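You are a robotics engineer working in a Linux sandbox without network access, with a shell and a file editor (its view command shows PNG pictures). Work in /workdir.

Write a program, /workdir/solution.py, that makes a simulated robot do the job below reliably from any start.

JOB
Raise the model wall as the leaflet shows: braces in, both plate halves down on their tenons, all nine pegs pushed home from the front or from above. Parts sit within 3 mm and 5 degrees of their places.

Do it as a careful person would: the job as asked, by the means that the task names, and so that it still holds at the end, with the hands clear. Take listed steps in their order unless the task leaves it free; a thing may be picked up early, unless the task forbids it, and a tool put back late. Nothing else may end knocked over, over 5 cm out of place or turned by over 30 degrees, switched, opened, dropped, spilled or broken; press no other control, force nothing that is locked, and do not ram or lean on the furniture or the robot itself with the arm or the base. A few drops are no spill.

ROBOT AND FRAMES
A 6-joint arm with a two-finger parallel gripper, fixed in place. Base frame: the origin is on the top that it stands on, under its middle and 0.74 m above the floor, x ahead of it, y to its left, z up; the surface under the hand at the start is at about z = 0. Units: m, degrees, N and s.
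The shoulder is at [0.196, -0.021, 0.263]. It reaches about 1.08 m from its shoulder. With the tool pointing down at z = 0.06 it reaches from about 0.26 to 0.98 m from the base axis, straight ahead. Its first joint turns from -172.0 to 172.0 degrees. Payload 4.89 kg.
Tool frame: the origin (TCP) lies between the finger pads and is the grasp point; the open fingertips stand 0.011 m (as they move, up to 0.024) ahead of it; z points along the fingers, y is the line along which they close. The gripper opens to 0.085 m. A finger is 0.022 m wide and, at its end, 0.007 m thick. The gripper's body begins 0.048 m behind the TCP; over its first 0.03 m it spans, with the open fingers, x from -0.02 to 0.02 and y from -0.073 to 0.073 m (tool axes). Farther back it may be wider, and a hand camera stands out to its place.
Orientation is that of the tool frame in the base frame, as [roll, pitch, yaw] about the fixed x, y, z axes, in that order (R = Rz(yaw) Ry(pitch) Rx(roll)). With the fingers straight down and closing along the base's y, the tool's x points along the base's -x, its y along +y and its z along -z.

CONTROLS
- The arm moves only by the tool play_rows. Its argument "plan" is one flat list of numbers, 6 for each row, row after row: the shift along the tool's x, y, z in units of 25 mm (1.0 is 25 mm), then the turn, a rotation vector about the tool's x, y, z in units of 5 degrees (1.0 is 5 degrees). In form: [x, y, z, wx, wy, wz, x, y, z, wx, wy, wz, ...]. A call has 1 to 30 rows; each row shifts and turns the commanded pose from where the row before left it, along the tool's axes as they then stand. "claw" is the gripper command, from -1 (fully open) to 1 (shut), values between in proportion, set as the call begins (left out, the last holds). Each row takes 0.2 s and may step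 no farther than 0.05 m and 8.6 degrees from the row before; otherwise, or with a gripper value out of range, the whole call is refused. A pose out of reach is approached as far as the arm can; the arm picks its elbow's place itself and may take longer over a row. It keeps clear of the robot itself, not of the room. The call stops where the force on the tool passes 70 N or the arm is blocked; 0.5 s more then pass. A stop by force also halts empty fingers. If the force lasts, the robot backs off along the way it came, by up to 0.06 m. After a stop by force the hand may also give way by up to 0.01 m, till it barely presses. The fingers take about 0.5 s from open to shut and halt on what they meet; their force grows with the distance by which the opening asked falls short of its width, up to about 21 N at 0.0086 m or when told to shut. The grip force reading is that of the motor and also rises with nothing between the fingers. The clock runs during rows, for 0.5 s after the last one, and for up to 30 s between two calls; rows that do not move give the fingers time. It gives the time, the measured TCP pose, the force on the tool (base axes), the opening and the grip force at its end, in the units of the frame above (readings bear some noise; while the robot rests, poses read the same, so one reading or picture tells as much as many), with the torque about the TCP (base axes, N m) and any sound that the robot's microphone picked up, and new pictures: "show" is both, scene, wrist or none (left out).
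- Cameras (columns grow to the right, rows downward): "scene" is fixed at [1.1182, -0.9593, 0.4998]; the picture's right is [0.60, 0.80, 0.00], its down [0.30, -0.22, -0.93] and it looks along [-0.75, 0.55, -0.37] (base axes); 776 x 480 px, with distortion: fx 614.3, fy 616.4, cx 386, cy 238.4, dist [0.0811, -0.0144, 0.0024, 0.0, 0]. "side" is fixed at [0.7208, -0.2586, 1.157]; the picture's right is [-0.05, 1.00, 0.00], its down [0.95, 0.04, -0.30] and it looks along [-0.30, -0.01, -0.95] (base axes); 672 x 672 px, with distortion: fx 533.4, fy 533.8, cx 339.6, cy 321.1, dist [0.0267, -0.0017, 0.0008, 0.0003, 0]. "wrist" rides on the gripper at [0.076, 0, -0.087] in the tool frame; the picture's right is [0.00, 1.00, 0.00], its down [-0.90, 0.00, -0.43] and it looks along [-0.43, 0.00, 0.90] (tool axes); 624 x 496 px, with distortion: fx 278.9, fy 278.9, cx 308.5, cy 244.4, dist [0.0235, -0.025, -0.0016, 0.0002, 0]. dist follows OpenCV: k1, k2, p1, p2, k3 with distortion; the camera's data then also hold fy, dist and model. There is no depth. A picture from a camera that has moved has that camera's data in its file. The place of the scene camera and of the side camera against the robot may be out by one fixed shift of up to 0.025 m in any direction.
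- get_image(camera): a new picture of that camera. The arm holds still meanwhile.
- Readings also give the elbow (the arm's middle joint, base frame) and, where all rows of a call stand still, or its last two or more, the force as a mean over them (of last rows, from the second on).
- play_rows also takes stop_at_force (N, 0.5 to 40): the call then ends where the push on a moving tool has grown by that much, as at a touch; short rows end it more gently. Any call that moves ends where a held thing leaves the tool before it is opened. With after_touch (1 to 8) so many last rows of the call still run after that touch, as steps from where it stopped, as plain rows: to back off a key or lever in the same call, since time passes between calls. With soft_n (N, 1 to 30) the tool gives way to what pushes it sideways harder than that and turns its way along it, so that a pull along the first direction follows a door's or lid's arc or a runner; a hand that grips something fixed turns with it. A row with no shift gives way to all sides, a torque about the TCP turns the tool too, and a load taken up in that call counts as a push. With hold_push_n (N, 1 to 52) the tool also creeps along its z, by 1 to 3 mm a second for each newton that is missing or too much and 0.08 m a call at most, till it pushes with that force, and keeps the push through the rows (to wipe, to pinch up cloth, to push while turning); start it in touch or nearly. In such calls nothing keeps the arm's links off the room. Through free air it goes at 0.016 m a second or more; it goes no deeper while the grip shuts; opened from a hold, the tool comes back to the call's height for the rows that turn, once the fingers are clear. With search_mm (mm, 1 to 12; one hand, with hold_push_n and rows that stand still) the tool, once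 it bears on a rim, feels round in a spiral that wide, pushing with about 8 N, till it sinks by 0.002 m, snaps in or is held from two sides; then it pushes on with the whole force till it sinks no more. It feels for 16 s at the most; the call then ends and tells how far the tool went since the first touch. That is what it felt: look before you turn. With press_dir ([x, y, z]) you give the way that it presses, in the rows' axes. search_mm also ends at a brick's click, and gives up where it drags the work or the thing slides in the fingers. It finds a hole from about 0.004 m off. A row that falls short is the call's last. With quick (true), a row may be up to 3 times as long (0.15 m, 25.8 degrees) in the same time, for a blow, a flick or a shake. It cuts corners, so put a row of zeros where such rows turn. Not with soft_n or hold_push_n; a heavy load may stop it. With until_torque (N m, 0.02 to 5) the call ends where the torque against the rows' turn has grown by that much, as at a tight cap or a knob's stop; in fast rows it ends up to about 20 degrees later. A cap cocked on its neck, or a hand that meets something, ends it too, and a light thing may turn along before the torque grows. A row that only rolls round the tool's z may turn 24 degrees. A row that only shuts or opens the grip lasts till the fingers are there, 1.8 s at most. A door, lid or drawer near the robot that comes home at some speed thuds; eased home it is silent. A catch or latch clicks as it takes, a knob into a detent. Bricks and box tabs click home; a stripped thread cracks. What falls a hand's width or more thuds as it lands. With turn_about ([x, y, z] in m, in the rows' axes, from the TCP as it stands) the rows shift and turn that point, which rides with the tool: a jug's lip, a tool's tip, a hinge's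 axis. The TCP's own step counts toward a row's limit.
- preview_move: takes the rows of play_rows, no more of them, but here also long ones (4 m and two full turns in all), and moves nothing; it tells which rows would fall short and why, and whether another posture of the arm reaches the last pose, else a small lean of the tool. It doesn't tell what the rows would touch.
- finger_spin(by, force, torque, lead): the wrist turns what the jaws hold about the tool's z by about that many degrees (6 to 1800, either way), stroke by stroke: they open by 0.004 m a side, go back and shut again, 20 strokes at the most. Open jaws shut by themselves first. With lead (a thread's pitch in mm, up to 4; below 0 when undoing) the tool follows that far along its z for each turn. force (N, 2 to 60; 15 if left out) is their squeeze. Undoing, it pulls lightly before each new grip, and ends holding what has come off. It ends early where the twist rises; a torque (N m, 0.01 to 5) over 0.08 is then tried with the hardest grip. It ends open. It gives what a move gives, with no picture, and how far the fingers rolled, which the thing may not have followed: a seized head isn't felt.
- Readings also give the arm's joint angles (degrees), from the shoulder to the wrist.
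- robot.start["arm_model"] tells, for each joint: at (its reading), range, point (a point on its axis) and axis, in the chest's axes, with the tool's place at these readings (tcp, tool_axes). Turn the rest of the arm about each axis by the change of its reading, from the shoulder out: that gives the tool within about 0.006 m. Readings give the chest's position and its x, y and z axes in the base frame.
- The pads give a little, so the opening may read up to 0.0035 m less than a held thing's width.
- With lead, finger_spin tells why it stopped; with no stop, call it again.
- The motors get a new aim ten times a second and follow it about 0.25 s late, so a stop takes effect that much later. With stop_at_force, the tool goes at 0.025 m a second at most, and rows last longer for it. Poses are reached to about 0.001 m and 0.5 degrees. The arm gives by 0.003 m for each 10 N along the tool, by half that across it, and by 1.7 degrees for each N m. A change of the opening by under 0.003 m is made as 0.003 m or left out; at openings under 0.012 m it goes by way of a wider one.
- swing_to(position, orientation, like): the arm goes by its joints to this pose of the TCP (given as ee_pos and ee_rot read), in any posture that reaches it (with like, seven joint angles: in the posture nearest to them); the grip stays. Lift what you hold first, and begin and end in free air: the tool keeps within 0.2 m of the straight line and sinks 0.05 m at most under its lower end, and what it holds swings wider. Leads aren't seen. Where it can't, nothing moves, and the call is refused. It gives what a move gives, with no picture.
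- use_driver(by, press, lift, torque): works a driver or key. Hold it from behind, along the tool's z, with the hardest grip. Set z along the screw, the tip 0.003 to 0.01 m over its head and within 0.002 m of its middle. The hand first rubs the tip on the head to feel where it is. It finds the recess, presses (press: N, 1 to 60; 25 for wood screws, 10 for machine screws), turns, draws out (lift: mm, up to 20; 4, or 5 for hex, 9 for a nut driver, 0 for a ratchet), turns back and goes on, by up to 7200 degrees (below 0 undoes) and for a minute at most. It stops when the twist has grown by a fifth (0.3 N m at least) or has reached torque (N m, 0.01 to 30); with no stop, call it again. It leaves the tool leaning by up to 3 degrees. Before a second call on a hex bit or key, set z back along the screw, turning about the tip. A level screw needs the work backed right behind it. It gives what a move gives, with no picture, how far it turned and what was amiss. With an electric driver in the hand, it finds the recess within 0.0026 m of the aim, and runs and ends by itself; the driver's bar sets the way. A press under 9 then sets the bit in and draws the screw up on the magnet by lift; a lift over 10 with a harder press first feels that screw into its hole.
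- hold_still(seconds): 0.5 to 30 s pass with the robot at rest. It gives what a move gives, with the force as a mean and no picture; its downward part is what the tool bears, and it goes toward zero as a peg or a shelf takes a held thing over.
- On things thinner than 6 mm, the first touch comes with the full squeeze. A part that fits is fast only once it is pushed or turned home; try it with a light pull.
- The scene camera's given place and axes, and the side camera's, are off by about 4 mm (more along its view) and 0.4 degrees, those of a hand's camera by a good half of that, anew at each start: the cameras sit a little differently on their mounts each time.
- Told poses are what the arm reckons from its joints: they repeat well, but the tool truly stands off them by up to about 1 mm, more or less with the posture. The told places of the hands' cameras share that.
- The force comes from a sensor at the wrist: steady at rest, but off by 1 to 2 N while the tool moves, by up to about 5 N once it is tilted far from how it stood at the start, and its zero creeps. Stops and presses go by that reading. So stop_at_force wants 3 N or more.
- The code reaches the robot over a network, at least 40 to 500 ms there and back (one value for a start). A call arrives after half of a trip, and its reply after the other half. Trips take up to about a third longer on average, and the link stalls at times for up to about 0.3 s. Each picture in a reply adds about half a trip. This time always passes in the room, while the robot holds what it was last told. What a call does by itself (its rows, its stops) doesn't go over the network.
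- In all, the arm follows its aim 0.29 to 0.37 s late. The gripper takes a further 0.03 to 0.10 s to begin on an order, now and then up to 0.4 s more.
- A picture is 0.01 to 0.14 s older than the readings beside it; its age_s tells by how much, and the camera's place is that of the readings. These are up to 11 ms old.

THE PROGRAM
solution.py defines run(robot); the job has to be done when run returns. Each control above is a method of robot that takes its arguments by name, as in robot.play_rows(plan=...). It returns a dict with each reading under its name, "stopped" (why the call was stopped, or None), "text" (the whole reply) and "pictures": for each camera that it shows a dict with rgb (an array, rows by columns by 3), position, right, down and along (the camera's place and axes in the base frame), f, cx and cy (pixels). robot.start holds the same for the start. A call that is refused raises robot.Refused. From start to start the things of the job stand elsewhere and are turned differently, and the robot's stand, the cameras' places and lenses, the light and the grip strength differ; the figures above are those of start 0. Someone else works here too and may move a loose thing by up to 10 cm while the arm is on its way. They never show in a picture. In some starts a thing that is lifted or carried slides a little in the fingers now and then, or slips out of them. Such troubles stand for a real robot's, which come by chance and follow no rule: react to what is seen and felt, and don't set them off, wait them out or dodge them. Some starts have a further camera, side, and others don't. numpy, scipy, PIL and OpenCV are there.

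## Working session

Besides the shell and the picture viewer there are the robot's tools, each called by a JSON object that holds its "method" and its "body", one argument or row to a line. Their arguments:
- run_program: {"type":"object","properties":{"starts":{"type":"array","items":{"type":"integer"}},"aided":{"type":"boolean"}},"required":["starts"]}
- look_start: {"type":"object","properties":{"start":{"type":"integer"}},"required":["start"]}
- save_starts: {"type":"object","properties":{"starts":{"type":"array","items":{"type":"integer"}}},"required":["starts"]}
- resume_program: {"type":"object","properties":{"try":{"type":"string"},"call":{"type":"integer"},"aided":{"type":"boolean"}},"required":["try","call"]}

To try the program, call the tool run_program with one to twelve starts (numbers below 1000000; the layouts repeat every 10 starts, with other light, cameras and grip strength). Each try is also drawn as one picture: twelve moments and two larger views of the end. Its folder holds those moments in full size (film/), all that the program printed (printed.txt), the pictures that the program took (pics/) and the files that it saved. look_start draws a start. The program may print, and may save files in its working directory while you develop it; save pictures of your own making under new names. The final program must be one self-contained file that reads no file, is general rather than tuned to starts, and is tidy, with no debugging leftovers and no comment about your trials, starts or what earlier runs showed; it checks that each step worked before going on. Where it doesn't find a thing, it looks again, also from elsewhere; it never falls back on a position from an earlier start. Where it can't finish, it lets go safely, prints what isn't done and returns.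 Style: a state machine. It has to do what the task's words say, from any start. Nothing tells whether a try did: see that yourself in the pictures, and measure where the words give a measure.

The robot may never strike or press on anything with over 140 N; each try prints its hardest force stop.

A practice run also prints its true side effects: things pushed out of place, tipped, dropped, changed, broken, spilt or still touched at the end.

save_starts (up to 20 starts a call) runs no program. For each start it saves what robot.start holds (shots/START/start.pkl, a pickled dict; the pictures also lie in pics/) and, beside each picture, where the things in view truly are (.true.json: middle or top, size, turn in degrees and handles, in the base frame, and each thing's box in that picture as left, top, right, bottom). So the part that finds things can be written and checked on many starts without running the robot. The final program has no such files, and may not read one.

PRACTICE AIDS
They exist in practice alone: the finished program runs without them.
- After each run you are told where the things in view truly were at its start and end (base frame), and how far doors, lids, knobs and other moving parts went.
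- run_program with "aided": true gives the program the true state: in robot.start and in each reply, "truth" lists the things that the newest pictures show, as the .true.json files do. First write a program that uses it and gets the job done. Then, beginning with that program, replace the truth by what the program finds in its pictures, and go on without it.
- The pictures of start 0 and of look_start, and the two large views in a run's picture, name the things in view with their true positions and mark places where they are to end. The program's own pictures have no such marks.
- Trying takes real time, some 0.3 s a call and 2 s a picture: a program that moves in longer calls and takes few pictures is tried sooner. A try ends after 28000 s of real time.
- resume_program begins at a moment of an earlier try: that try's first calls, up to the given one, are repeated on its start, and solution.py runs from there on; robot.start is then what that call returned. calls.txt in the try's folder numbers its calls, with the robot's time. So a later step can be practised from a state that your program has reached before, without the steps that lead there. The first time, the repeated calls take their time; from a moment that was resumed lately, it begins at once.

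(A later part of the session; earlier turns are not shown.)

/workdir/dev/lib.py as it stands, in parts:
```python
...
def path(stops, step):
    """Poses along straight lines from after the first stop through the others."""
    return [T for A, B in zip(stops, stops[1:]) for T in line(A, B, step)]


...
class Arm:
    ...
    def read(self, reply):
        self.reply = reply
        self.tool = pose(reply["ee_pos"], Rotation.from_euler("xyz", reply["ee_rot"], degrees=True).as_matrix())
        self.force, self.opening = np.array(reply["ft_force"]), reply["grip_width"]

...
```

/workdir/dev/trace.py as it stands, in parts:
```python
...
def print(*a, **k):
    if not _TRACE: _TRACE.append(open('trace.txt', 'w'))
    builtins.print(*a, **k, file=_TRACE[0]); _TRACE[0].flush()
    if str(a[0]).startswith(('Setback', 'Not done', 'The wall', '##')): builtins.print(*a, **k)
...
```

```bash
cd /workdir; python3 - <<'E'
from PIL import Image, ImageDraw
import json
ns=['027','032','038','040','044','048']
W=Image.new('RGB',(3*520,2*413))
for i,n in enumerate(ns):
    im=Image.open(f'runs/042_start308/pics/{n}_wrist.png').resize((520,413)); ImageDraw.Draw(im).text((5,5),n,fill='yellow')
    W.paste(im,((i%3)*520,(i//3)*413))
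W.save('/tmp/w308.png')
print(open('runs/042_start308/pics/038_wrist.json').read()[:600])
E
cat src/30_hand.py; cat src/60_room.py
```

```text
{"position": [0.5847, 0.0236, 0.2064], "right": [-0.7744, -0.6327, 0.0], "down": [-0.5963, 0.73, -0.3341], "along": [0.2113, -0.2588, -0.9426], "f": 278.9, "cx": 308.5, "cy": 244.4, "fy": 278.9, "dist": [0.0235, -0.025, -0.0016, 0.0002, 0], "model": "radial", "age_s": 0.08}

# ---------------------------------------------------------------- the hand's shape (tool frame)

FULL_OPENING = 85 * MM
FITTINGS = [box(58, 98, -16, 16, -122, -80), box(-62, -30, -18, 18, -130, -82)]


def fingertip(opening):
    """How far the fingertips stand ahead of the TCP."""
    return np.sqrt((57.15 * MM) ** 2 - (opening / 2 - 5 * MM) ** 2) - 32.4 * MM


def hand_solids(opening):
    """Convex pieces (mm) that enclose the gripper; the two pads come first."""
    w, tip = opening / 2 / MM, fingertip(opening) / MM
    elbow_y, elbow_z = w + 25.5, tip - 90

    def section(half_x, y0, y1, z):
        return [(-half_x, y0, z), (half_x, y0, z), (half_x, y1, z), (-half_x, y1, z)]

    finger = [[section(11, w, w + 6.5, tip), section(11, w, w + 6.5, tip - 37.5)],
              [section(7, w + 6.5, w + 12, tip - 6), section(8, w + 6.5, w + 14, tip - 40)],
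              [section(13, w + 2, w + 14, tip - 38), section(13, w + 1.5, w + 14.5, tip - 46),
               section(18, 6, 20, -77)],
              [section(13, w + 8, w + 31, tip - 39), section(14, w + 8, w + 32, tip - 50),
               section(14, 25, max(elbow_y + 3, 63), min(elbow_z, -76)), section(14, 25, max(elbow_y, 50), -98)]]
    solids = [[[(x, s * y, z) for x, y, z in part] for part in solid] for solid in finger for s in (-1, 1)]
    solids.append([section(18, -32, 32, -54), section(37, -38, 38, -92), section(38, -38, 38, -150)])
    return solids


def hand_points(opening):
    """Points all over the gripper and its camera."""
    points = []
    for k, solid in enumerate(np.array(s, float) * MM for s in hand_solids(opening) + FITTINGS):
        spacing = (6 if k < 4 else 12) * MM
        for near, far in zip(solid, solid[1:]):
            count = int(np.ceil(np.linalg.norm(far - near, axis=1).max() / spacing))
            for section in np.linspace(near, far, count + 1):
                for a, b in zip(section, np.roll(section, 1, 0)):
                    points += list(np.linspace(a, b, int(np.ceil(np.linalg.norm(b - a) / (1.8 * spacing))), endpoint=False))
    return np.array(points)


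# ---------------------------------------------------------------- clearances and routes

STAND = Shape([box(-130, 160, -280, 120, 0, 105), box(-140, -40, -230, -130, 105, 1200)], step=8 * MM)
# All the room behind the wall's left half that the leaning leaflet may take up (the wall's frame).
LEAFLET = Shape([[box(-580, 10, 125, 450, 0, 0)[0], box(-580, 10, 270, 450, 0, 290)[1]]], step=8 * MM)
BENCH = (-0.6, 0.6, -0.3, 0.3)  # From left to right and from front to back, in the wall's frame.


def bench_margin(points):
    """How far within the bench's edges these points of the wall's frame stay."""
    return min((points[..., :2] - BENCH[::2]).min(), (BENCH[1::2] - points[..., :2]).min())


def gripper_shape(opening, cache={}):
    key = round(opening / (0.5 * MM))
    if key not in cache:
        hulls = [hull_planes(np.reshape(s, (-1, 3)) * MM) for s in hand_solids(opening) + FITTINGS]
        cache[key] = hand_points(opening), hulls
    return cache[key]


def lowest_of_hand(tool, opening):
    return apply(tool, gripper_shape(opening)[0])[:, 2].min()


def capsule(a, b, radius):
    count = 2 + int(np.linalg.norm(b - a) / 0.03)
    return np.column_stack([np.linspace(a, b, count), np.full(count, radius)])


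def spacing(a, b):
    """The least distance from points or spheres to spheres."""
    return (np.linalg.norm(a[:, None, :3] - b[:, :3], axis=2) - a[:, 3:].sum(1, keepdims=True) - b[:, 3]).min()


class Room:
    """All that is known to stand about, and the ways through it."""

    FAR = 0.04
    DETOUR = np.array([15, 15, 15, 30, 30, 40]) * DEG
    LEVEL = -3 * MM  # The arm may reckon the bench's top to be this low.

    def __init__(self, kinematics):
        self.kinematics = kinematics
        self.things, self.held = [], None
        self.fixtures = [Thing(STAND, pose())]

    def links(self, q):
        """Rows of spheres: the column, the upper arm, the elbow, the forearm and its end, the wrist's two links and the flange."""
        normal, elbow, first, wrist, tool = self.kinematics.frames(q)
        base, z = self.kinematics.base, tool[:3, 2]
        second, end, along = first + self.kinematics.offset * normal, first + 0.007 * normal, unit(first - elbow)
        return [capsule(base - 0.12 * EZ, base + 0.02 * EZ, 0.09), capsule(base + 0.138 * normal, elbow + 0.138 * normal, 0.084),
                capsule(elbow + 0.02 * normal, elbow + 0.15 * normal, 0.07), capsule(elbow + 0.007 * normal, end, 0.049),
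                capsule(end - 0.08 * along, end + 0.032 * along, 0.053), capsule(first - 0.015 * normal, second, 0.054),
                capsule(second - 0.1 * (wrist - second), wrist, 0.054), capsule(wrist - 0.02 * z, wrist + 0.08 * z, 0.05)]

    def own_room(self, links, hand):
        """How far the arm is from where it refuses to come any nearer to itself."""
        column, upper_arm, _, forearm, _, wrist, _, flange = links
        return min(spacing(hand, np.vstack([column, upper_arm, forearm])), spacing(wrist, column), spacing(flange, forearm),
                   self.gap(wrist[:, :3], self.fixtures[:1], wrist[:, 3] + 3 * MM)) - 8 * MM

    def load_room(self, tool, load):
        """How far a held part stays from the arm."""
        links = self.links(self.kinematics.solve(tool))
        return spacing(apply(load.at(tool), load.shape.outline[::3]), np.vstack(links[:-1]))

    def gap(self, points, others, radii=0.0):
        """The least distance from points (or spheres) to the other things, up to FAR."""
        least = self.FAR
        radii = np.broadcast_to(radii, len(points))
        for other in others:
            local = apply(inverse(other.pose), points)
            outside = np.linalg.norm(np.maximum(np.abs(local - other.shape.centre) - other.shape.half, 0), axis=1)
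            near = outside - radii < least
            if near.any():
                least = min(least, (other.shape.distance(local[near]) - radii[near]).min())
        return least

    def hand_gap(self, tool, opening, others):
        points, hulls = gripper_shape(opening)
        points = apply(tool, points)
        others = [o for o in others if np.linalg.norm(o.centre - tool[:3, 3]) < o.shape.radius + 0.22]
        least = min(self.gap(points, others), points[:, 2].min() - self.LEVEL)
        if others and least < 0.02:
            local = apply(inverse(tool), np.vstack([apply(o.pose, o.shape.outline) for o in others]))
            local = local[(np.abs(local[:, :2]).max(1) < 0.11) & (local[:, 2] < 0.045)]
            for hull in hulls if len(local) else ():
                least = min(least, max((local @ hull[:, :3].T + hull[:, 3]).max(1).min(), least - 0.005))
        return least

    def load_gap(self, tool, load, others):
        T = load.at(tool)
        points = apply(T, load.shape.outline)
        centre, reach = apply(T, load.shape.centre), load.shape.radius + self.FAR
        others = [o for o in others if np.linalg.norm(o.centre - centre) < o.shape.radius + reach]
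        least = min(self.gap(points, others), points[:, 2].min() - self.LEVEL)
        if others:
            least = min(least, self.gap(np.vstack([apply(o.pose, o.shape.outline) for o in others]), [Thing(load.shape, T)]))
        return least

    def clearance(self, tool, opening, load=None, ignore=(), passing=False):
        """How near the arm, the hand and its load come to anything; far below zero if out of reach.

        The shoulder hardly strays from its course, so in passing a little room counts for more there.
        """
        q = self.kinematics.solve(tool)
        if q is None or self.kinematics.slack(q) < 1:
            return -1.0
        others = [t for t in self.things + self.fixtures if not t.held and t not in ignore]
        links = self.links(q)
        shoulder, moving = np.split(np.vstack(links[1:]), [3])
        least = min(self.gap(shoulder[:, :3], others, shoulder[:, 3]) * (6 if passing else 1),
                    self.gap(moving[:, :3], others, moving[:, 3]), (moving[:, 2] - moving[:, 3]).min(),
                    3 * self.own_room(links, apply(tool, gripper_shape(opening)[0][::6])), self.hand_gap(tool, opening, others))
        if load:
            least = min(least, self.load_gap(tool, load, others), self.load_room(tool, load))
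        return least

    def sweep(self, a, b):
        """The tool's poses from after one posture up to another, with the joints turning evenly."""
        count = 1
        while True:
            poses = [self.kinematics.tool(a + s * (b - a)) for s in np.linspace(0, 1, count + 1)]
            steps = np.array([apart(P, Q) for P, Q in zip(poses, poses[1:])]).max(0) / (0.04, 7.8)
            if steps.max() <= 1:
                return poses[1:]
            count = max(count + 1, int(count * steps.max()))

    def routes(self, A, B, opening, margin, wanted):
        """Clear ways from A to B: out along the fingers and up, across by the joints, and in again. Detours come last."""
        known, ways, rng = {}, [], np.random.default_rng(0)

        def clearance(T):
            key = np.round(T, 4).tobytes()
            if key not in known:
                known[key] = self.clearance(T, opening, self.held, passing=True)
            return known[key]

        def clear(poses, ends):
            """Near its ends a way may be as tight as these are."""
            return all(clearance(T) >= min([margin] + [clearance(E) - 0.002 + 0.1 * apart(T, E)[0] for E in ends])
                       for T in poses[len(poses) // 2:] + poses[:len(poses) // 2])

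        def legs(end):
            for back, up, aside in itertools.product((0, 0.06, 0.13), (0, 0.05, 0.11, 0.19, 0.28), (0 * EX, EX, EY, -EX, -EY)):
                behind = end @ shift(z=-back)
                poses = [end] + (line(end, behind, 0.02) if back else [])
                poses += line(behind, moved(behind, up * (EZ + 0.3 * aside)), 0.03) if up else []
                q = self.kinematics.solve(poses[-1])
                if q is not None and (up or not aside.any()):
                    yield back + up + 0.5 * aside.any(), poses, q

        def opens(leg):
            if id(leg) not in known:
                known[id(leg)] = clear(leg, leg[:1])
            return known[id(leg)]

        def open_ways():
            for (_, out, a), (_, back_in, b) in sorted(itertools.product(legs(A), legs(B)), key=lambda way: way[0][0] + way[1][0]):
                if opens(out) and opens(back_in):
                    ways.append((out, a, back_in, b))
                    yield ways[-1], 0

        def detours():
            for _ in range(300 if ways else 0):
                yield ways[rng.integers(len(ways))], rng.normal(size=6) * self.DETOUR

        for (out, a, back_in, b), aside in itertools.chain(itertools.islice(open_ways(), 250), detours()) if clearance(B) > 0 else ():
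            via = (a + b) / 2 + aside
            if self.kinematics.slack(via) > 1 and clear([self.kinematics.tool(via)], [A, B]):
                across = self.sweep(a, via) + self.sweep(via, b)
                between = [pose((P[:3, 3] + Q[:3, 3]) / 2, Q[:3, :3]) for P, Q in zip(across, across[1:])]
                if wanted(across) and clear(across, [A, B]) and clear(between, [A, B]):
                    yield out[1:] + across[:-1] + back_in[::-1]
```

View /tmp/w308.png

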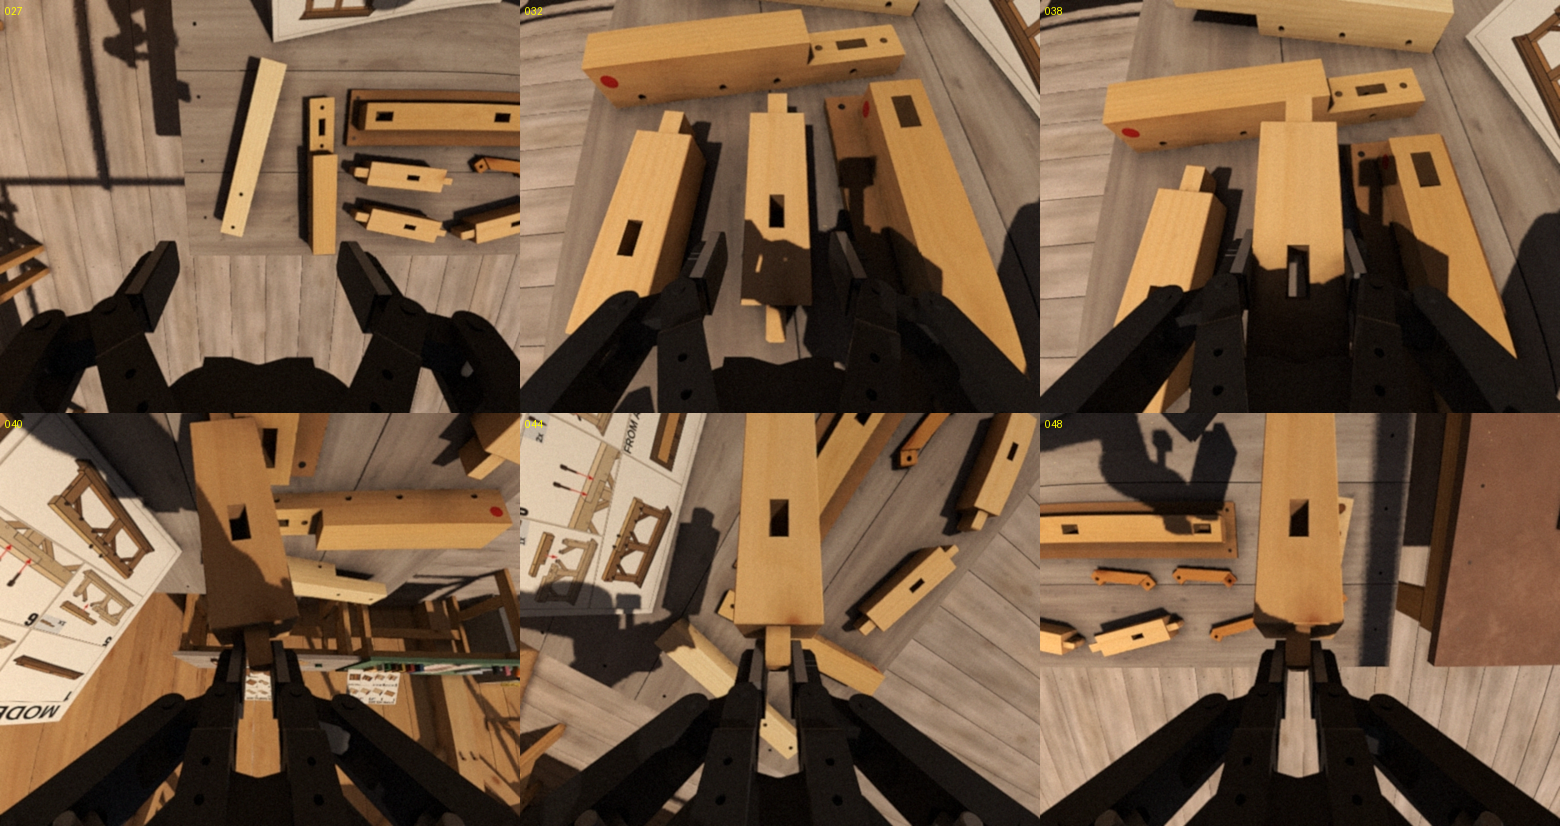

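```bash
cd /workdir; cat > dev/ends.py <<'E'
"""usage: ends.py out.png run_folder...  first and last scene frame, and last wrist picture, of each try"""
import sys, glob, os
from PIL import Image, ImageDraw
out, runs = sys.argv[1], sys.argv[2:]
W = Image.new('RGB', (560 * 2 + 620, 350 * len(runs)))
for i, r in enumerate(runs):
    fs = sorted(glob.glob(r + '/film/*.png'))
    last = max(glob.glob(r + '/pics/*_wrist.png'), key=lambda f: int(os.path.basename(f).split('_')[0]))
    W.paste(Image.open(fs[0]).resize((560, 350)), (0, 350 * i)); W.paste(Image.open(fs[-1]).resize((560, 350)), (560, 350 * i))
    W.paste(Image.open(last).crop((2, 0, 622, 350)), (1120, 350 * i))
    ImageDraw.Draw(W).text((5, 350 * i + 5), r, fill='yellow')
W.save(out)
E
python3 dev/ends.py /tmp/e1.png runs/042_start30{0,1,2}; python3 dev/ends.py /tmp/e2.png runs/042_start30{3,4,5}; python3 dev/ends.py /tmp/e3.png runs/042_start30{6,7,9}; sed -n 1,196p src/20_shapes.py
```

```text
# ---------------------------------------------------------------- the kit's shapes
# The wall's frame: x to the right as seen from the front, y to the back, z up,
# with the origin on the bench under the middle post. Drawings are in mm.

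def rectangle(centre, u, v):
    return [np.asarray(centre, float) + a * u + b * v for a, b in ((-1, -1), (1, -1), (1, 1), (-1, 1))]


def ring(centre, u, v, diameter, sides=12):
    angles = (np.arange(sides) + 0.5) * 2 * np.pi / sides
    radius = diameter / 2 / np.cos(np.pi / sides)
    return [np.asarray(centre, float) + radius * (np.cos(a) * u + np.sin(a) * v) for a in angles]


def box(x0, x1, y0, y1, z0, z1):
    return [[(x0, y0, z), (x1, y0, z), (x1, y1, z), (x0, y1, z)] for z in (z0, z1)]


def tenon(root, along, u, v, length, width, thickness, chamfer):
    sections = ((0, 0), (length - chamfer, 0), (length, chamfer))
    return [rectangle(root + s * along, (width / 2 - less) * u, (thickness / 2 - less) * v) for s, less in sections]


def hull_planes(points):
    planes = ConvexHull(points).equations
    return planes[np.unique(np.round(planes, 5) + 0.0, axis=0, return_index=True)[1]]


class Shape:
    """Convex solids, each a stack of sections, and the rims of the holes in their faces.

    It keeps sample points on the edges (to be matched with pictures) and on the faces.
    """

    BEVEL = 0.65 * MM

    def __init__(self, solids, rims=(), bevelled=0, rounded=False, step=2 * MM):
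        solids = [np.array(s, float) * MM for s in solids]
        self.solids = [s.reshape(-1, 3) for s in solids]
        self.corners = np.vstack(self.solids)
        self.hulls = [hull_planes(corners) for corners in self.solids]
        self.centre = (self.corners.min(0) + self.corners.max(0)) / 2
        self.half = self.corners.max(0) - self.centre
        self.radius = np.linalg.norm(self.corners - self.centre, axis=1).max()
        edges = []
        for k, solid in enumerate(solids):
            pairs = [(a, b) for section in solid for a, b in zip(section, np.roll(section, 1, 0))]
            pairs += list(zip(solid[:-1].reshape(-1, 3), solid[1:].reshape(-1, 3)))
            for a, b in pairs:
                planes = self.hulls[k]
                n1, n2 = planes[np.argsort(-(planes[:, :3] @ (a + b) / 2 + planes[:, 3]))[:2], :3]
                edges.append((a, b, n1, n2, self.BEVEL * (k < bevelled), False, rounded))
        for rim in rims:
            rim = np.array(rim, float) * MM
            for a, b in zip(rim, np.roll(rim, 1, 0)):
                inward = unit(rim.mean(0) - (a + b) / 2)
                edges.append((a, b, inward, inward, 0.0, True, False))
        self._sample_edges(edges, step)
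        self.outline = np.vstack([self.corners, self.point[~self.rim][::4]])
        self.core = np.vstack([solid.mean(0) + s * (solid - solid.mean(0)) for solid in self.solids for s in (0, 0.3, 0.6)])

    def depth(self, points):
        """How far points lie outside the shape, at least (below zero inside)."""
        return np.min([(points @ h[:, :3].T + h[:, 3]).max(-1) for h in self.hulls], axis=0)

    def distance(self, points):
        """The same, but closer to the truth beyond edges and corners."""
        bounds = []
        for solid, hull in zip(self.solids, self.hulls):
            outside = np.linalg.norm(points - np.clip(points, solid.min(0), solid.max(0)), axis=1)
            bounds.append(np.maximum((points @ hull[:, :3].T + hull[:, 3]).max(-1), np.where(outside > 0, outside, -1)))
        return np.min(bounds, axis=0)

    def _sample_edges(self, edges, step):
        rows = []
        for number, (a, b, *rest) in enumerate(edges):
            count = max(1, int(np.linalg.norm(b - a) / step))
            rows += [(a + (i + 0.5) / count * (b - a), unit(b - a), number * 100 + i // 12, *rest)
                     for i in range(count)]
        point, tangent, group, n1, n2, bevel, rim, smooth = map(np.array, zip(*rows))
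        u = unit(np.cross(tangent, (0.31, 0.57, 0.76)))
        v = np.cross(tangent, u)
        filled = sum(self.depth(point + 0.2 * MM * (np.cos(a) * u + np.sin(a) * v)) < 1e-6
                     for a in np.arange(24) * np.pi / 12 + 0.0123)
        keep = rim | (filled < 11) | (smooth & (filled < 14))
        self.point, self.tangent, self.group = point[keep], tangent[keep], group[keep]
        self.n1, self.n2, self.bevel = n1[keep], n2[keep], bevel[keep]
        self.rim, self.smooth = rim[keep], (smooth & (((n1 * n2).sum(1) > 0.9) | (np.abs(tangent[:, 2]) > 0.9)))[keep]

    def hides(self, points, eye):
        """Which of the points can't be seen from the eye (all in the shape's frame)."""
        hidden = np.zeros(len(points), bool)
        sight = eye - points
        along = np.clip(((self.centre - points) * sight).sum(1) / (sight * sight).sum(1), 0, 1)
        near = np.flatnonzero(np.linalg.norm(points + along[:, None] * sight - self.centre, axis=1) < self.radius)
        for hull in self.hulls if len(near) else ():
            height = points[near] @ hull[:, :3].T + hull[:, 3] + 0.03 * MM
            slope = sight[near] @ hull[:, :3].T
            crossing = -height / np.where(np.abs(slope) < 1e-12, 1e-12, slope)
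            enter = np.where(slope <= -1e-12, crossing, 0).max(1)
            leave = np.where(slope > -1e-12, crossing, 1).min(1)
            hidden[near] |= np.maximum(enter, 0) < np.minimum(leave, 1)
        return hidden


POSTS_X = (-215, 0, 235)
SILL_TOP, POST_HEIGHT, PLATE_HEIGHT, HALF_DEPTH = 44, 144, 48, 22
POST_WIDTH, BRACE_RUN = 40, 60
PEG_HOLE_Z, LAP_PEG_X = 10.5, 34
LOWER_HOLES_X, UPPER_HOLES_X = (-215, -135, -80, 0), (80, 155, 235)
BLOCK_TOP, BLOCK_PITCH = 50, 40
PEG_HEAD, PEG_SHANK = 18, 44


def sill_shape():
    rims = [rectangle((x, 0, SILL_TOP), 15.3 * EX, 8.25 * EY) for x in POSTS_X]
    return Shape([box(-247, 267, -22, 22, 12, SILL_TOP), box(-265, 285, -50, 50, 0, 12)], rims, bevelled=2)


def post_shape():
    solids = [box(-20, 20, -22, 22, 0, POST_HEIGHT),
              tenon(0 * EZ, -EZ, EX, EY, 26, 30.1, 16.1, 1.5),
              tenon(POST_HEIGHT * EZ, EZ, EX, EY, 21, 30.1, 12.1, 2)]
    rims = [rectangle((s * 20, 0, POST_HEIGHT - BRACE_RUN), 5.2 * EY, 12.05 * EZ) for s in (-1, 1)]
    rims += [ring((0, s * 6.05, POST_HEIGHT + PEG_HOLE_Z), EX, EZ, 7.6) for s in (-1, 1)]
    return Shape(solids, rims, bevelled=1)


def brace_shape():
    """x runs along the brace, y points to its long side and z goes through its holes."""
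    half = BRACE_RUN / np.sqrt(2)
    solids = [[[(10.5 - half, -10.5, z), (half - 10.5, -10.5, z), (half + 10.5, 10.5, z), (-half - 10.5, 10.5, z)]
               for z in (-9, 9)]]
    rims = []
    for s in (-1, 1):
        root, along, across = s * half * EX, unit((s, -1, 0)), unit((s, 1, 0))
        solids.append(tenon(root, along, across, EZ, 18.8, 24.1, 10.1, 1.7))
        rims += [ring(root + 10.4 * along + z * EZ, EX, EY, 7.6) for z in (-5.05, 5.05)]
    return Shape(solids, rims, bevelled=1)


def side_holes(places):
    return [ring((x, s * HALF_DEPTH, PEG_HOLE_Z), EX, EZ, 7.1) for x in places for s in (-1, 1)]


def lower_plate_shape():
    rims = side_holes(LOWER_HOLES_X) + [rectangle((0, 0, 24), 15.3 * EX, 6.3 * EY)]
    rims += [ring((s * LAP_PEG_X, 0, 24), EX, EY, 7.5) for s in (-1, 1)]
    return Shape([box(-247, -50.2, -22, 22, 0, 48), box(-50.2, 50, -22, 22, 0, 24)], rims, bevelled=1)


def upper_plate_shape():
    rims = side_holes(UPPER_HOLES_X) + [ring((s * LAP_PEG_X, 0, 48), EX, EY, 7.5) for s in (-1, 1)]
    return Shape([box(50.2, 267, -22, 22, 0, 48), box(-50, 50.2, -22, 22, 24, 48)], rims, bevelled=2)


def peg_shape():
    """z runs from the tip to the head; the origin is under the head."""
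    head = [ring(z * EZ, EX, EY, width, 8) for z, width in ((0, 13), (PEG_HEAD - 1.1, 13), (PEG_HEAD - 0.5, 11.8))]
    shank = [ring(z * EZ, EX, EY, width, 24) for z, width in ((-PEG_SHANK, 2.2), (10 - PEG_SHANK, 6.6), (0, 6.6))]
    return Shape([head, shank], rounded=True, step=1 * MM)


SILL, POST, BRACE, PEG = sill_shape(), post_shape(), brace_shape(), peg_shape()
PLATES = LOWER, UPPER = lower_plate_shape(), upper_plate_shape()
BLOCK = Shape([box(-60, 60, -60, 60, 0, BLOCK_TOP)], bevelled=1)


class Thing:
    """A shape and its pose: in the base frame, or in the tool's frame while it is held."""

    def __init__(self, shape, T, held=False):
        self.shape, self.pose, self.held = shape, T, held

    def at(self, tool):
        return tool @ self.pose if self.held else self.pose

    @property
    def centre(self):
        return apply(self.pose, self.shape.centre)

    @property
    def lowest(self):
        return apply(self.pose, self.shape.corners)[:, 2].min()

    def heights(self, points):
        """How high the thing's top is over these points of the bench; zero beside it."""
        top = np.zeros(len(points))
        for hull in self.shape.hulls:
            planes = hull @ inverse(self.pose)
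            level = -(points[:, :2] @ planes[:, :2].T + planes[:, 3]) / np.where(np.abs(planes[:, 2]) < 1e-6, 1e-6, planes[:, 2])
            up = planes[:, 2] > -1e-6
            top = np.maximum(top, level[:, up].min(1) * (level[:, up].min(1) > level[:, ~up].max(1)))
        return top
```

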